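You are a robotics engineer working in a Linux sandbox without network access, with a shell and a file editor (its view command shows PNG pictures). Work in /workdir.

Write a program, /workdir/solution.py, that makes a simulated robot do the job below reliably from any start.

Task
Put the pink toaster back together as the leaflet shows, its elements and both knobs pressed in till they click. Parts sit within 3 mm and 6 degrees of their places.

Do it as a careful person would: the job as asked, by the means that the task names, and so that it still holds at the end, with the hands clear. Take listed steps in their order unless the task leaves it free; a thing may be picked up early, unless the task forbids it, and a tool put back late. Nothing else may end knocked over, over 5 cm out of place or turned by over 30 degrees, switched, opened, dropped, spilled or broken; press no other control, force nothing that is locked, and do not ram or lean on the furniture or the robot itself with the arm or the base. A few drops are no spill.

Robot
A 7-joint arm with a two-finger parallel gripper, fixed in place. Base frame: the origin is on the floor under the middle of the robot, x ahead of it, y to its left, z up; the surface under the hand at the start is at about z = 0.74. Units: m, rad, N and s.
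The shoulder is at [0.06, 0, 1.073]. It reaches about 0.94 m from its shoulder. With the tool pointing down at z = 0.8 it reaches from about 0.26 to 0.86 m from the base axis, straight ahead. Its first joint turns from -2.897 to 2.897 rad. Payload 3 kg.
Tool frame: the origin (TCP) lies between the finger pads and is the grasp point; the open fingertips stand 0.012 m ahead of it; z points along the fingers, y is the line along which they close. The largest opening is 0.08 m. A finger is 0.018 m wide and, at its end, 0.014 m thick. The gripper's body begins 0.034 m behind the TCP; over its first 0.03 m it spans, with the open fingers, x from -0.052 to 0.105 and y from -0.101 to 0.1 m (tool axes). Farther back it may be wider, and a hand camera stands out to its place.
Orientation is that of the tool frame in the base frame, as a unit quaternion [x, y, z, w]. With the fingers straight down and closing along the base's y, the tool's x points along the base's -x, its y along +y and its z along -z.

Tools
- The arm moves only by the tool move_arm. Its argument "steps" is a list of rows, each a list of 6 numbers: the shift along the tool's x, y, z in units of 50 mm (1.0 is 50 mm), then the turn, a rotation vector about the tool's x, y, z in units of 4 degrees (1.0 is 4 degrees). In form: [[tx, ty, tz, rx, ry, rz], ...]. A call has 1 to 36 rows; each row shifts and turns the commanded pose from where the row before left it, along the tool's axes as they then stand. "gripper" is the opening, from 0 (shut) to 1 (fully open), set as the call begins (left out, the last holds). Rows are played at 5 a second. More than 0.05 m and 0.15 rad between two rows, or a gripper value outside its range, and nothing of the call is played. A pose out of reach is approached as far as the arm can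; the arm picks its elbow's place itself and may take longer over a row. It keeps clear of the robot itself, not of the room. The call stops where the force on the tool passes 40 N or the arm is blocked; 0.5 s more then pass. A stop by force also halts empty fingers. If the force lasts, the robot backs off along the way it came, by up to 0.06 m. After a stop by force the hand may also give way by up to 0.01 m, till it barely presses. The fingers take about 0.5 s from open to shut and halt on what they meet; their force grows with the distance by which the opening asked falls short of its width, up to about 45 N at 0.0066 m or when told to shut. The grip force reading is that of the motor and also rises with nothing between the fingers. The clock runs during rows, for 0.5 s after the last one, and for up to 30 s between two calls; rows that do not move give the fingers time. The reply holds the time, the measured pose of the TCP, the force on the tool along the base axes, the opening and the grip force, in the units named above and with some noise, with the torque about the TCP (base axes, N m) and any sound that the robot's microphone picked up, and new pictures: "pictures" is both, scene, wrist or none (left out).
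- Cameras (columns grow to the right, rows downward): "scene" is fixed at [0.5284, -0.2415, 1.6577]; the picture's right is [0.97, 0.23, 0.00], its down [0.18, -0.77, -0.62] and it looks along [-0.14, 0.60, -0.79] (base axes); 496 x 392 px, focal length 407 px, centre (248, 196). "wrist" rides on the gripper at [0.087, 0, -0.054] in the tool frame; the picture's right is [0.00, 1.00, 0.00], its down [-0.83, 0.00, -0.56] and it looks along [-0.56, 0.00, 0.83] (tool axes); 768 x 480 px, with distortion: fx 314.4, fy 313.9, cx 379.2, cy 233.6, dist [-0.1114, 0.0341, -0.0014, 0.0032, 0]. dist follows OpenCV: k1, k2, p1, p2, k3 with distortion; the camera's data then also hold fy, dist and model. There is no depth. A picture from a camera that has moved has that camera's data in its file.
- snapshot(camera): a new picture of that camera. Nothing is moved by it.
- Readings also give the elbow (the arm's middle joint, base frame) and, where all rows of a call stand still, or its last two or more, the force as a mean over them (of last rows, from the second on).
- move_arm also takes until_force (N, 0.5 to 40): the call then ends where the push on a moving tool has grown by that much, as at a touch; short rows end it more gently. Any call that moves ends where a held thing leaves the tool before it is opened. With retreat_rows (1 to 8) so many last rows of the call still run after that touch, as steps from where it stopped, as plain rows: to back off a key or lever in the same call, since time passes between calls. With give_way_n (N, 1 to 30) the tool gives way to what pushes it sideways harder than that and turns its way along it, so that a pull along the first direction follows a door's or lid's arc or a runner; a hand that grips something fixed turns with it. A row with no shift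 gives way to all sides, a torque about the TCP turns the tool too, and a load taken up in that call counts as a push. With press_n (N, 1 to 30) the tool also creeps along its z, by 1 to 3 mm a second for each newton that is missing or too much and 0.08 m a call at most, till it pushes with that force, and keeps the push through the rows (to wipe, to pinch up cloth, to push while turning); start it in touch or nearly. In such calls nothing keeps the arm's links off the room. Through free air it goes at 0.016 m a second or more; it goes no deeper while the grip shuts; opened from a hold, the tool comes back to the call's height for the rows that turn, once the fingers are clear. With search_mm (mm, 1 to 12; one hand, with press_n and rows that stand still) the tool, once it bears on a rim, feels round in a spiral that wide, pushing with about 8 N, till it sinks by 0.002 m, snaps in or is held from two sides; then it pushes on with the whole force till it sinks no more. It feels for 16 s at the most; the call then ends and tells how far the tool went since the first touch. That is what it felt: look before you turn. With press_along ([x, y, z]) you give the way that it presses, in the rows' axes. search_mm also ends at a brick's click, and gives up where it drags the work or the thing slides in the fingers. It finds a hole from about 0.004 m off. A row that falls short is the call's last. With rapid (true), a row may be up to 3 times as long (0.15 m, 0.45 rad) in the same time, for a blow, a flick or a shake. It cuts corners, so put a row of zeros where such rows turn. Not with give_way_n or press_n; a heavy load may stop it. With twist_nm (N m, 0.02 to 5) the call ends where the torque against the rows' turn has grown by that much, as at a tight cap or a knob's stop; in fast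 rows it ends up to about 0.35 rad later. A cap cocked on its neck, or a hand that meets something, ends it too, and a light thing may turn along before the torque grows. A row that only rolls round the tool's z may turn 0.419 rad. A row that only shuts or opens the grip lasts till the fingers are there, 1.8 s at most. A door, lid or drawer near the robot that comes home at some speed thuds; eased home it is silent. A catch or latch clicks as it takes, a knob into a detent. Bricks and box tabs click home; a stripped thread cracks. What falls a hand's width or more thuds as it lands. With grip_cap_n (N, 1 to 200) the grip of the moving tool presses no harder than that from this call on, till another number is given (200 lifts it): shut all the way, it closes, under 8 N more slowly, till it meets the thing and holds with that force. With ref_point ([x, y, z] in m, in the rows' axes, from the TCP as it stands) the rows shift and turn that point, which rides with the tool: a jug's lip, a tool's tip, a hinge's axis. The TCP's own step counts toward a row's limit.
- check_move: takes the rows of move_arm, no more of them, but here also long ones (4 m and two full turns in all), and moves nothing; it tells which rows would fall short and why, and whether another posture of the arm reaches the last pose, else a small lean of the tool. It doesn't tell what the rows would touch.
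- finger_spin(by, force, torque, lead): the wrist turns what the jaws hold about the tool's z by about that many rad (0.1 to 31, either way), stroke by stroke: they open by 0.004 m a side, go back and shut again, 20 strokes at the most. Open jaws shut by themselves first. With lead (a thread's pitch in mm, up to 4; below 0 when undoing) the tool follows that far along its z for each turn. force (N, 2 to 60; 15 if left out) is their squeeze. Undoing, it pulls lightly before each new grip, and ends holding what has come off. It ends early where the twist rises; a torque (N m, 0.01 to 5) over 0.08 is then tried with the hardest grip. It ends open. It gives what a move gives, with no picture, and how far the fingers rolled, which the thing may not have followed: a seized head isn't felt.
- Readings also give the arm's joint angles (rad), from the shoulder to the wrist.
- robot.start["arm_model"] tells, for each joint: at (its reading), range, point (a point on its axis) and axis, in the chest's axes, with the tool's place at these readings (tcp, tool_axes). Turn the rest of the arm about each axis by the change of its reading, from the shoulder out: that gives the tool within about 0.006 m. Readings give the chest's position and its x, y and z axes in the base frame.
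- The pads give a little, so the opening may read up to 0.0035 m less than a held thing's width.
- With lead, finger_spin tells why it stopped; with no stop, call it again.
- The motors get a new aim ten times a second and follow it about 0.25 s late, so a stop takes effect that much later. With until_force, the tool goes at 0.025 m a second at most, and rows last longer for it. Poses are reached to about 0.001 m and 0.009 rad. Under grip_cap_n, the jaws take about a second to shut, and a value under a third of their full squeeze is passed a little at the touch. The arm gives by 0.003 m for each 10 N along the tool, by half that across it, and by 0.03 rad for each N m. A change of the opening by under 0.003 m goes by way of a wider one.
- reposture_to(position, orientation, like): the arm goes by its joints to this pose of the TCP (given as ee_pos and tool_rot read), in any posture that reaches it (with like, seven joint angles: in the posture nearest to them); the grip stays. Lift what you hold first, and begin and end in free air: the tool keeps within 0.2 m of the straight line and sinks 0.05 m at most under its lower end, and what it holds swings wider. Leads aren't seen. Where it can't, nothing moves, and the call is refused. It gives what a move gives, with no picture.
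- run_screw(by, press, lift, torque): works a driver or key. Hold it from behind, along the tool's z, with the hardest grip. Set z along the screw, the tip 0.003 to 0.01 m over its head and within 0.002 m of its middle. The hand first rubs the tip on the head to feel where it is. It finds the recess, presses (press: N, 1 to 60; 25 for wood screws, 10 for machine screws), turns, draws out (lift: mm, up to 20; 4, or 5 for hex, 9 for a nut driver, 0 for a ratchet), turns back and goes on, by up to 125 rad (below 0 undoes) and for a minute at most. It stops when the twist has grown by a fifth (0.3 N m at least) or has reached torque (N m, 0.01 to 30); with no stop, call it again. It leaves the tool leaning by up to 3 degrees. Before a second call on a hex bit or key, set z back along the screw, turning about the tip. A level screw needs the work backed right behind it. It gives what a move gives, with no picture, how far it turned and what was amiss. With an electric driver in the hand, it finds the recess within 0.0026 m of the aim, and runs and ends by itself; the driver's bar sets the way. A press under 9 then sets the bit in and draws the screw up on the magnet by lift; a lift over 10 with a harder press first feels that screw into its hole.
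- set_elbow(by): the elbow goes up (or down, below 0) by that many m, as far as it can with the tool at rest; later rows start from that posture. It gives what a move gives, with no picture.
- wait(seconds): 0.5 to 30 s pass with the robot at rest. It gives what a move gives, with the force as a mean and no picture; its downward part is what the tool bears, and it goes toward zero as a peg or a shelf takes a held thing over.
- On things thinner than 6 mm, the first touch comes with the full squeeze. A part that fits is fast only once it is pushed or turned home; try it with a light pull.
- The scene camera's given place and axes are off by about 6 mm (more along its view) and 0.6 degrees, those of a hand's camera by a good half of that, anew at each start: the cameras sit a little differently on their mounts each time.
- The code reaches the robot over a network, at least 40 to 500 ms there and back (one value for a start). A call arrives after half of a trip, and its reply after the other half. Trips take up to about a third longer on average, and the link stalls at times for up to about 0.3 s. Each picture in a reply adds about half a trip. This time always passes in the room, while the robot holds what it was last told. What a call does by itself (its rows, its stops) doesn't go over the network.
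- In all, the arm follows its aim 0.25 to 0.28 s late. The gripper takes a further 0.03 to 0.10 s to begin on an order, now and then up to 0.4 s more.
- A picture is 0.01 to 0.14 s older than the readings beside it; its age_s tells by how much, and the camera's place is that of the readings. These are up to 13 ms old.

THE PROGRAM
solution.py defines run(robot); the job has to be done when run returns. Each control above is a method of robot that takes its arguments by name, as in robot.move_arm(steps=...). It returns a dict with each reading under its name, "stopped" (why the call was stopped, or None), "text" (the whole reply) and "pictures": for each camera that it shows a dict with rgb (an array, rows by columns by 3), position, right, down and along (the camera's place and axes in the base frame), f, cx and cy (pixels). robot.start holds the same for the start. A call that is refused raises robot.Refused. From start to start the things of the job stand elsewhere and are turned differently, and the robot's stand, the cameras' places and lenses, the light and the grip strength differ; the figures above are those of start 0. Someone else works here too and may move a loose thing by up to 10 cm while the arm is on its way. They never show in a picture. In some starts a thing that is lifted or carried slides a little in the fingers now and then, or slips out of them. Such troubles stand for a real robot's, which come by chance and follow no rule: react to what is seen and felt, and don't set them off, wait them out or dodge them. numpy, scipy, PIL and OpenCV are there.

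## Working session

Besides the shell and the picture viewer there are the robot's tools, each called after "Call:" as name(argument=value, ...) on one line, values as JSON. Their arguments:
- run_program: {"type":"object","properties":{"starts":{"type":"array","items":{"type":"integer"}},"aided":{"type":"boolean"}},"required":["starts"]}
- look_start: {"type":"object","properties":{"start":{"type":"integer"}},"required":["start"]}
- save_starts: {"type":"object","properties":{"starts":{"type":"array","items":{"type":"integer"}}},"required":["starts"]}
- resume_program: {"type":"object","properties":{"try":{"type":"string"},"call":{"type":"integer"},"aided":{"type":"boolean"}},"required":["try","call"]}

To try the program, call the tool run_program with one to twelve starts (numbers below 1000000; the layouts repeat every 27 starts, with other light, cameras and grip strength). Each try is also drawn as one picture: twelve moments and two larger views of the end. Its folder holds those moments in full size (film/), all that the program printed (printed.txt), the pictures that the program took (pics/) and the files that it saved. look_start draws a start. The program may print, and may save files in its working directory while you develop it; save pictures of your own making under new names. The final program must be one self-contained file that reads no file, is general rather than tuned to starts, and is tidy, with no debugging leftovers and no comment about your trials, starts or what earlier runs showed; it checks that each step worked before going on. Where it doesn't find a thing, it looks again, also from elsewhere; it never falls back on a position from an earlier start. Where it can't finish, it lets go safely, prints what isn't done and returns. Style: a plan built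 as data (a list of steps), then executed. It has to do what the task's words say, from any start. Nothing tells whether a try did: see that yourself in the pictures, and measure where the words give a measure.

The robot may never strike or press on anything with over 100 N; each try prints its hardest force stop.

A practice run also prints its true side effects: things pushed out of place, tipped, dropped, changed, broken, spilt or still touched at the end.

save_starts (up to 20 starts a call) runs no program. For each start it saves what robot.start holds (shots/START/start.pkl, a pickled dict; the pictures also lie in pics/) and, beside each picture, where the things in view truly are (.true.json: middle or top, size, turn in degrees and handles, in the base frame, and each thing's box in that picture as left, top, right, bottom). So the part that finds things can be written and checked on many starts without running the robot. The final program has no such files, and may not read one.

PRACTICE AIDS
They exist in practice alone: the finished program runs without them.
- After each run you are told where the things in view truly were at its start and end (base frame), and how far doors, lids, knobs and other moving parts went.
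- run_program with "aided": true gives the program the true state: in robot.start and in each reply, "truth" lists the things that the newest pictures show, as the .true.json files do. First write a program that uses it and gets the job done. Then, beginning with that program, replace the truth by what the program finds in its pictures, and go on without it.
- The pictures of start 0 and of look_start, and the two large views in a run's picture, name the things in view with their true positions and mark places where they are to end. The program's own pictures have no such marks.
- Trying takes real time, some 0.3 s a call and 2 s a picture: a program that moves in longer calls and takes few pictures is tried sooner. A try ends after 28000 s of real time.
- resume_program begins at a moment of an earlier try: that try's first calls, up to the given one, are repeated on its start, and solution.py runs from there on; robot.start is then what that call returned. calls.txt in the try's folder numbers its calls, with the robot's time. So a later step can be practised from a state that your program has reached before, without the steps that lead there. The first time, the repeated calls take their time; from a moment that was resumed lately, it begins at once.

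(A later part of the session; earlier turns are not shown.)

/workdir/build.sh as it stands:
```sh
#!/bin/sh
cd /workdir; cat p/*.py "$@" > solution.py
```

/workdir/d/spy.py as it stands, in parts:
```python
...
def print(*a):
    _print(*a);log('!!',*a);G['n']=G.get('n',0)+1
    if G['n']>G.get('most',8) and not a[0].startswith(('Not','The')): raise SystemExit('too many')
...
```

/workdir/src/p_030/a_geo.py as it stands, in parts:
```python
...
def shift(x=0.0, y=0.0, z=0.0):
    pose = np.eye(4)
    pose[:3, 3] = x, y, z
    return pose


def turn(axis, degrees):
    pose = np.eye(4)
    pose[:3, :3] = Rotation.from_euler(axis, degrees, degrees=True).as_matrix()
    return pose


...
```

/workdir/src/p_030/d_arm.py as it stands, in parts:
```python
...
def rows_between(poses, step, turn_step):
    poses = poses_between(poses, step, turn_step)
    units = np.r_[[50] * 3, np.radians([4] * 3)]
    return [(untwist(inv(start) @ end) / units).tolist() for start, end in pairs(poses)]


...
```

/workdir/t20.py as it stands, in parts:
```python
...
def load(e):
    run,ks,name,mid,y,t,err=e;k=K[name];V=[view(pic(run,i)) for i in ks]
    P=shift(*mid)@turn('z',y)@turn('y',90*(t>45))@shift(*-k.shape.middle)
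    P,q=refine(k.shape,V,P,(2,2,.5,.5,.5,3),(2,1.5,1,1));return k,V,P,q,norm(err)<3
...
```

Call:
run_program(starts=[559,560,563,564,569,579])

```text
start 559: the program ran to its end; ended at 832 s after 459 calls; force stops 0; side effects: none; picture: runs/030_start559/film.png
truly, at the start (base frame, m): copper spring middle [0.121, 0.496, 0.767], turned -43.0 degrees; bread carriage middle [0.465, 0.207, 0.773], turned -45.0 degrees; wire guard middle [0.583, 0.286, 0.79], turned 45.0 degrees; wire guard middle [0.704, 0.167, 0.778], turned 132.0 degrees; pink toaster shell middle [0.133, 0.762, 0.817], turned -45.0 degrees; crumb tray middle [0.02, 0.68, 0.762], turned 45.0 degrees; heating element middle [0.475, 0.394, 0.801], turned 45.0 degrees; heating element middle [0.506, 0.364, 0.801], turned 45.0 degrees; heating element middle [0.536, 0.333, 0.801], turned 45.0 degrees; cream dial middle [0.191, 0.444, 0.761], turned 32.0 degrees; toaster parts board middle [0.309, 0.486, 0.754], turned -45.0 degrees; toaster base middle [0.345, 0.532, 0.81], turned -45.0 degrees; toaster leaflet middle [0.705, 0.453, 0.873], turned -44.0 degrees
truly, at the end (base frame, m): bread carriage middle [0.394, 0.493, 0.832], turned -45.0 degrees; wire guard middle [0.375, 0.542, 0.82], turned 135.0 degrees; wire guard middle [0.346, 0.512, 0.82], turned -45.0 degrees; pink toaster shell middle [0.366, 0.521, 0.847], turned -45.0 degrees; crumb tray middle [0.351, 0.506, 0.77], turned -45.0 degrees; heating element middle [0.387, 0.559, 0.832], turned 135.0 degrees; heating element middle [0.328, 0.5, 0.832], turned 135.0 degrees; red lever knob middle [0.459, 0.428, 0.847], turned -42.0 degrees; toaster base middle [0.345, 0.532, 0.81], turned -45.0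 degrees; toaster parts board middle [0.309, 0.486, 0.754], turned -45.0 degrees; toaster leaflet middle [0.705, 0.453, 0.873], turned -44.0 degrees
truly, parts that move: pink mailer front wall turns from 90 (shut) to 0 (open) degrees: -0.1 at the start, -0.1 to -0.1 on the way, -0.1 at the end; top dresser drawer slides from 0 (shut) to 475 (open) mm: 0 at the start, 0 to 0 on the way, 0 at the end
The toaster is together.

start 560: the program ran to its end; ended at 1044 s after 547 calls; force stops 0; side effects: none; picture: runs/030_start560/film.png
truly, at the start (base frame, m): copper spring middle [0.226, 0.585, 0.767], turned -164.0 degrees; copper spring middle [0.264, 0.608, 0.755], turned 172.0 degrees; bread carriage middle [0.429, 0.101, 0.773], turned -45.0 degrees; wire guard middle [0.548, 0.18, 0.79], turned 45.0 degrees; wire guard middle [0.653, 0.033, 0.753], turned 178.0 degrees; pink toaster shell middle [0.098, 0.656, 0.817], turned -45.0 degrees; crumb tray middle [-0.016, 0.574, 0.762], turned 45.0 degrees; heating element middle [0.44, 0.288, 0.801], turned 45.0 degrees; heating element middle [0.47, 0.258, 0.801], turned 45.0 degrees; heating element middle [0.501, 0.228, 0.801], turned 45.0 degrees; red lever knob middle [0.329, 0.23, 0.762], turned -66.0 degrees; cream dial middle [0.106, 0.462, 0.761], turned -71.0 degrees; toaster leaflet middle [0.672, 0.339, 0.873], turned -45.0 degrees; toaster base middle [0.309, 0.426, 0.81], turned -45.0 degrees; toaster parts board middle [0.274, 0.38, 0.754], turned -45.0 degrees
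truly, at the end (base frame, m): bread carriage middle [0.359, 0.387, 0.832], turned -45.0 degrees; wire guard middle [0.34, 0.435, 0.82], turned 135.0 degrees; wire guard middle [0.31, 0.406, 0.82], turned 135.0 degrees; pink toaster shell middle [0.331, 0.414, 0.847], turned -45.0 degrees; crumb tray middle [0.315, 0.401, 0.77], turned -45.0 degrees; heating element middle [0.322, 0.424, 0.832], turned 135.0 degrees; heating element middle [0.352, 0.453, 0.832], turned 135.0 degrees; heating element middle [0.292, 0.394, 0.832], turned 135.0 degrees; red lever knob middle [0.423, 0.322, 0.847], turned -81.0 degrees; cream dial middle [0.22, 0.494, 0.791], turned -11.0 degrees; toaster base middle [0.31, 0.426, 0.81], turned -45.0 degrees; toaster parts board middle [0.274, 0.38, 0.754], turned -45.0 degrees; toaster leaflet middle [0.672, 0.339, 0.873], turned -45.0 degrees
truly, parts that move: top dresser drawer slides from 0 (shut) to 475 (open) mm: 0 at the start, 0 to 0 on the way, 0 at the end
The toaster is together.

start 563: the program ran to its end; ended at 996 s after 623 calls; force stops 0; side effects: none; picture: runs/030_start563/film.png
truly, at the start (base frame, m): copper spring middle [0.35, 0.247, 0.767], turned 136.0 degrees; copper spring middle [0.523, 0.464, 0.767], turned -49.0 degrees; bread carriage middle [0.375, -0.032, 0.773], turned -90.0 degrees; wire guard middle [0.515, -0.06, 0.79], turned 0.0 degrees; wire guard middle [0.515, -0.13, 0.79], turned 0.0 degrees; pink toaster shell middle [0.533, 0.595, 0.817], turned -90.0 degrees; crumb tray middle [0.395, 0.617, 0.762], turned 0.0 degrees; heating element middle [0.515, 0.093, 0.801], turned 0.0 degrees; heating element middle [0.515, 0.05, 0.801], turned 0.0 degrees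; heating element middle [0.515, 0.007, 0.801], turned 0.0 degrees; red lever knob middle [0.34, 0.202, 0.762], turned -4.0 degrees; cream dial middle [0.409, 0.418, 0.761], turned 174.0 degrees; toaster base middle [0.52, 0.283, 0.81], turned -90.0 degrees; toaster parts board middle [0.462, 0.275, 0.754], turned -90.0 degrees
truly, at the end (base frame, m): bread carriage middle [0.527, 0.22, 0.832], turned -90.0 degrees; wire guard middle [0.548, 0.267, 0.82], turned 90.0 degrees; pink toaster shell middle [0.527, 0.26, 0.847], turned -90.0 degrees; crumb tray middle [0.506, 0.259, 0.77], turned -90.0 degrees; heating element middle [0.527, 0.272, 0.832], turned 90.0 degrees; heating element middle [0.569, 0.272, 0.832], turned 90.0 degrees; red lever knob middle [0.527, 0.129, 0.847], turned -80.0 degrees; cream dial middle [0.505, 0.394, 0.791], turned 132.0 degrees; toaster base middle [0.52, 0.282, 0.81], turned -90.0 degrees; toaster parts board middle [0.462, 0.275, 0.754], turned -90.0 degrees
back spring: the spring slipped out of the fingers
shell: the shell slipped out of the fingers
crumb tray: the tray does not go in
The toaster is together.

start 564: the program ran to its end; ended at 1065 s after 505 calls; force stops 0; side effects: none; picture: runs/030_start564/film.png
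truly, at the start (base frame, m): copper spring middle [0.63, 0.491, 0.755], turned 90.0 degrees; copper spring middle [0.334, 0.28, 0.767], turned -104.0 degrees; bread carriage middle [0.375, -0.032, 0.773], turned -90.0 degrees; wire guard middle [0.524, -0.209, 0.778], turned 159.0 degrees; wire guard middle [0.515, -0.13, 0.79], turned 0.0 degrees; pink toaster shell middle [0.533, 0.595, 0.817], turned -90.0 degrees; crumb tray middle [0.395, 0.617, 0.762], turned 0.0 degrees; heating element middle [0.515, 0.093, 0.801], turned 0.0 degrees; heating element middle [0.515, 0.05, 0.801], turned 0.0 degrees; heating element middle [0.515, 0.007, 0.801], turned 0.0 degrees; red lever knob middle [0.397, 0.429, 0.762], turned -121.0 degrees; cream dial middle [0.382, 0.142, 0.761], turned 121.0 degrees; toaster base middle [0.52, 0.283, 0.81], turned -90.0 degrees; toaster parts board middle [0.462, 0.275, 0.754], turned -90.0 degrees
truly, at the end (base frame, m): bread carriage middle [0.527, 0.22, 0.832], turned -90.0 degrees; wire guard middle [0.505, 0.267, 0.82], turned -90.0 degrees; wire guard middle [0.547, 0.268, 0.82], turned 90.0 degrees; pink toaster shell middle [0.526, 0.259, 0.847], turned -90.0 degrees; crumb tray middle [0.506, 0.26, 0.77], turned -90.0 degrees; heating element middle [0.527, 0.272, 0.832], turned 90.0 degrees; heating element middle [0.569, 0.272, 0.832], turned 90.0 degrees; red lever knob middle [0.527, 0.128, 0.847], turned 71.0 degrees; cream dial middle [0.505, 0.394, 0.791], turned 106.0 degrees; toaster base middle [0.52, 0.282, 0.81], turned -90.0 degrees; toaster parts board middle [0.462, 0.275, 0.754], turned -90.0 degrees
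front guard: the guard slipped out of the fingers
The toaster is together.

start 569: the program ran to its end; ended at 992 s after 574 calls; force stops 0; side effects: none; picture: runs/030_start569/film.png
truly, at the start (base frame, m): copper spring middle [0.614, 0.391, 0.767], turned 87.0 degrees; copper spring middle [0.445, 0.263, 0.767], turned 38.0 degrees; bread carriage middle [0.475, -0.082, 0.773], turned -90.0 degrees; wire guard middle [0.615, -0.11, 0.79], turned 0.0 degrees; wire guard middle [0.615, -0.18, 0.79], turned 0.0 degrees; pink toaster shell middle [0.633, 0.545, 0.817], turned -90.0 degrees; crumb tray middle [0.495, 0.567, 0.762], turned 0.0 degrees; heating element middle [0.615, 0.043, 0.801], turned 0.0 degrees; heating element middle [0.615, 0.0, 0.801], turned 0.0 degrees; heating element middle [0.615, -0.043, 0.801], turned 0.0 degrees; red lever knob middle [0.429, 0.358, 0.762], turned -172.0 degrees; cream dial middle [0.499, 0.082, 0.761], turned 74.0 degrees; toaster parts board middle [0.562, 0.225, 0.754], turned -90.0 degrees; toaster base middle [0.62, 0.233, 0.81], turned -90.0 degrees
truly, at the end (base frame, m): bread carriage middle [0.628, 0.17, 0.832], turned -90.0 degrees; wire guard middle [0.649, 0.219, 0.82], turned 90.0 degrees; wire guard middle [0.606, 0.219, 0.82], turned 90.0 degrees; pink toaster shell middle [0.628, 0.21, 0.847], turned -90.0 degrees; crumb tray middle [0.607, 0.211, 0.77], turned -90.0 degrees; heating element middle [0.628, 0.222, 0.832], turned 90.0 degrees; heating element middle [0.67, 0.222, 0.832], turned 90.0 degrees; heating element middle [0.586, 0.222, 0.832], turned 90.0 degrees; red lever knob middle [0.628, 0.079, 0.847], turned 127.0 degrees; cream dial middle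 [0.606, 0.344, 0.791], turned -106.0 degrees; toaster base middle [0.621, 0.233, 0.81], turned -90.0 degrees; toaster parts board middle [0.562, 0.225, 0.754], turned -90.0 degrees; toaster leaflet middle [0.815, -0.085, 0.873], turned -90.0 degrees
truly, parts that move: pink mailer left front ear turns from 90 (shut) to 0 (open) degrees: -0.1 at the start, -0.1 to -0.1 on the way, -0.1 at the end; pink mailer right front ear turns from 90 (shut) to 0 (open) degrees: 0.3 at the start, 0.3 to 0.3 on the way, 0.3 at the end; pink mailer front wall turns from 90 (shut) to 0 (open) degrees: -0.5 at the start, -0.5 to -0.5 on the way, -0.5 at the end
back spring: the spring is not where it was
back spring: the spring slipped out of the fingers
The toaster is together.

start 579: the program ran to its end; ended at 481 s after 348 calls; force stops 0; side effects: none; picture: runs/030_start579/film.png
truly, at the start (base frame, m): copper spring middle [0.159, 0.588, 0.767], turned 147.0 degrees; copper spring middle [0.191, 0.604, 0.767], turned -71.0 degrees; bread carriage middle [0.429, 0.172, 0.773], turned -45.0 degrees; wire guard middle [0.548, 0.251, 0.79], turned 45.0 degrees; wire guard middle [0.577, 0.058, 0.753], turned 35.0 degrees; pink toaster shell middle [0.098, 0.727, 0.817], turned -45.0 degrees; crumb tray middle [-0.015, 0.645, 0.762], turned 45.0 degrees; heating element middle [0.44, 0.359, 0.801], turned 45.0 degrees; heating element middle [0.47, 0.329, 0.801], turned 45.0 degrees; heating element middle [0.501, 0.298, 0.801], turned 45.0 degrees; red lever knob middle [0.168, 0.405, 0.762], turned -55.0 degrees; cream dial middle [0.091, 0.481, 0.761], turned -136.0 degrees; toaster base middle [0.309, 0.497, 0.81], turned -45.0 degrees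; toaster parts board middle [0.274, 0.45, 0.754], turned -45.0 degrees
truly, at the end (base frame, m): copper spring middle [0.371, 0.416, 0.805], turned -123.0 degrees; copper spring middle [0.401, 0.446, 0.805], turned -38.0 degrees; bread carriage middle [0.359, 0.458, 0.832], turned -45.0 degrees; wire guard middle [0.34, 0.506, 0.82], turned 135.0 degrees; wire guard middle [0.291, 0.308, 0.79], turned -45.0 degrees; pink toaster shell middle [0.098, 0.727, 0.817], turned -45.0 degrees; crumb tray middle [-0.015, 0.645, 0.762], turned 45.0 degrees; heating element middle [0.438, 0.361, 0.801], turned 45.0 degrees; heating element middle [0.469, 0.33, 0.801], turned 45.0 degrees; heating element middle [0.499, 0.3, 0.801], turned 45.0 degrees; red lever knob middle [0.168, 0.405, 0.762], turned -55.0 degrees; cream dial middle [0.091, 0.481, 0.761], turned -136.0 degrees; toaster base middle [0.309, 0.497, 0.81], turned -45.0 degrees; toaster parts board middle [0.274, 0.45, 0.754], turned -45.0 degrees; toaster leaflet middle [0.672, 0.41, 0.873], turned -45.0 degrees
truly, parts that move: top dresser drawer slides from 0 (shut) to 475 (open) mm: 0 at the start, 0 to 0 on the way, 0 at the end
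front guard: the arm stopped: it does not reach that far
front guard: the arm stopped: it does not reach that far
front guard: the arm stopped: it does not reach that far
front guard: the arm stopped: it does not reach that far
Not done: front guard, middle element, back element, front element, shell, crumb tray, lever knob, dial
```

```bash
cd /workdir && ls runs/030_start579 && tail -45 runs/030_start579/calls.txt | cut -c1-260
```

```text
calls.txt
film
film.png
pics
printed.txt
solution.py
304 458.5 s snapshot
305 458.9 s check_move
306 462.4 s move_arm
307 463.4 s set_elbow
308 463.5 s snapshot
309 466.5 s move_arm
310 466.6 s check_move
311 466.6 s check_move
312 466.7 s check_move
313 466.7 s check_move
314 466.8 s check_move
315 466.9 s check_move
316 467.7 s set_elbow
317 468.7 s move_arm
318 469.4 s move_arm
319 470.4 s move_arm
320 470.4 s check_move
321 470.5 s check_move
322 470.6 s check_move
323 470.6 s check_move
324 470.6 s check_move
325 470.7 s check_move
326 471.6 s set_elbow
327 472.5 s move_arm
328 473.3 s move_arm
329 474.3 s move_arm
330 474.3 s check_move
331 474.4 s check_move
332 474.4 s check_move
333 474.5 s check_move
334 474.5 s check_move
335 474.6 s check_move
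336 475.4 s set_elbow
337 476.4 s move_arm
338 477.2 s move_arm
339 478.1 s move_arm
340 478.2 s check_move
341 478.2 s check_move
342 478.3 s check_move
343 478.4 s check_move
344 478.4 s check_move
345 478.5 s check_move
346 479.3 s set_elbow
347 480.3 s move_arm
348 481.4 s move_arm
```

View /workdir/runs/030_start579/film.png

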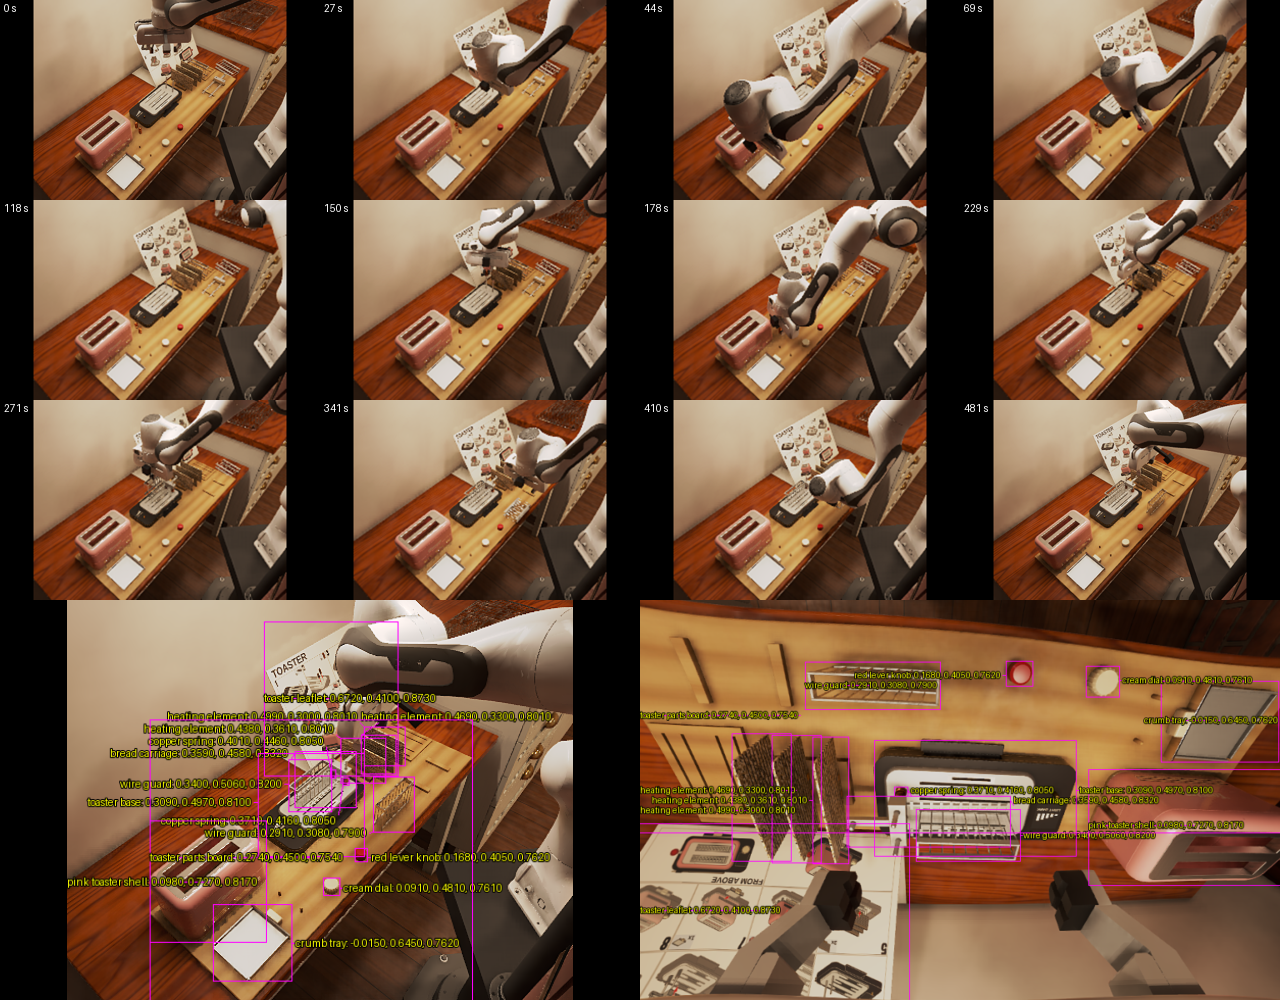

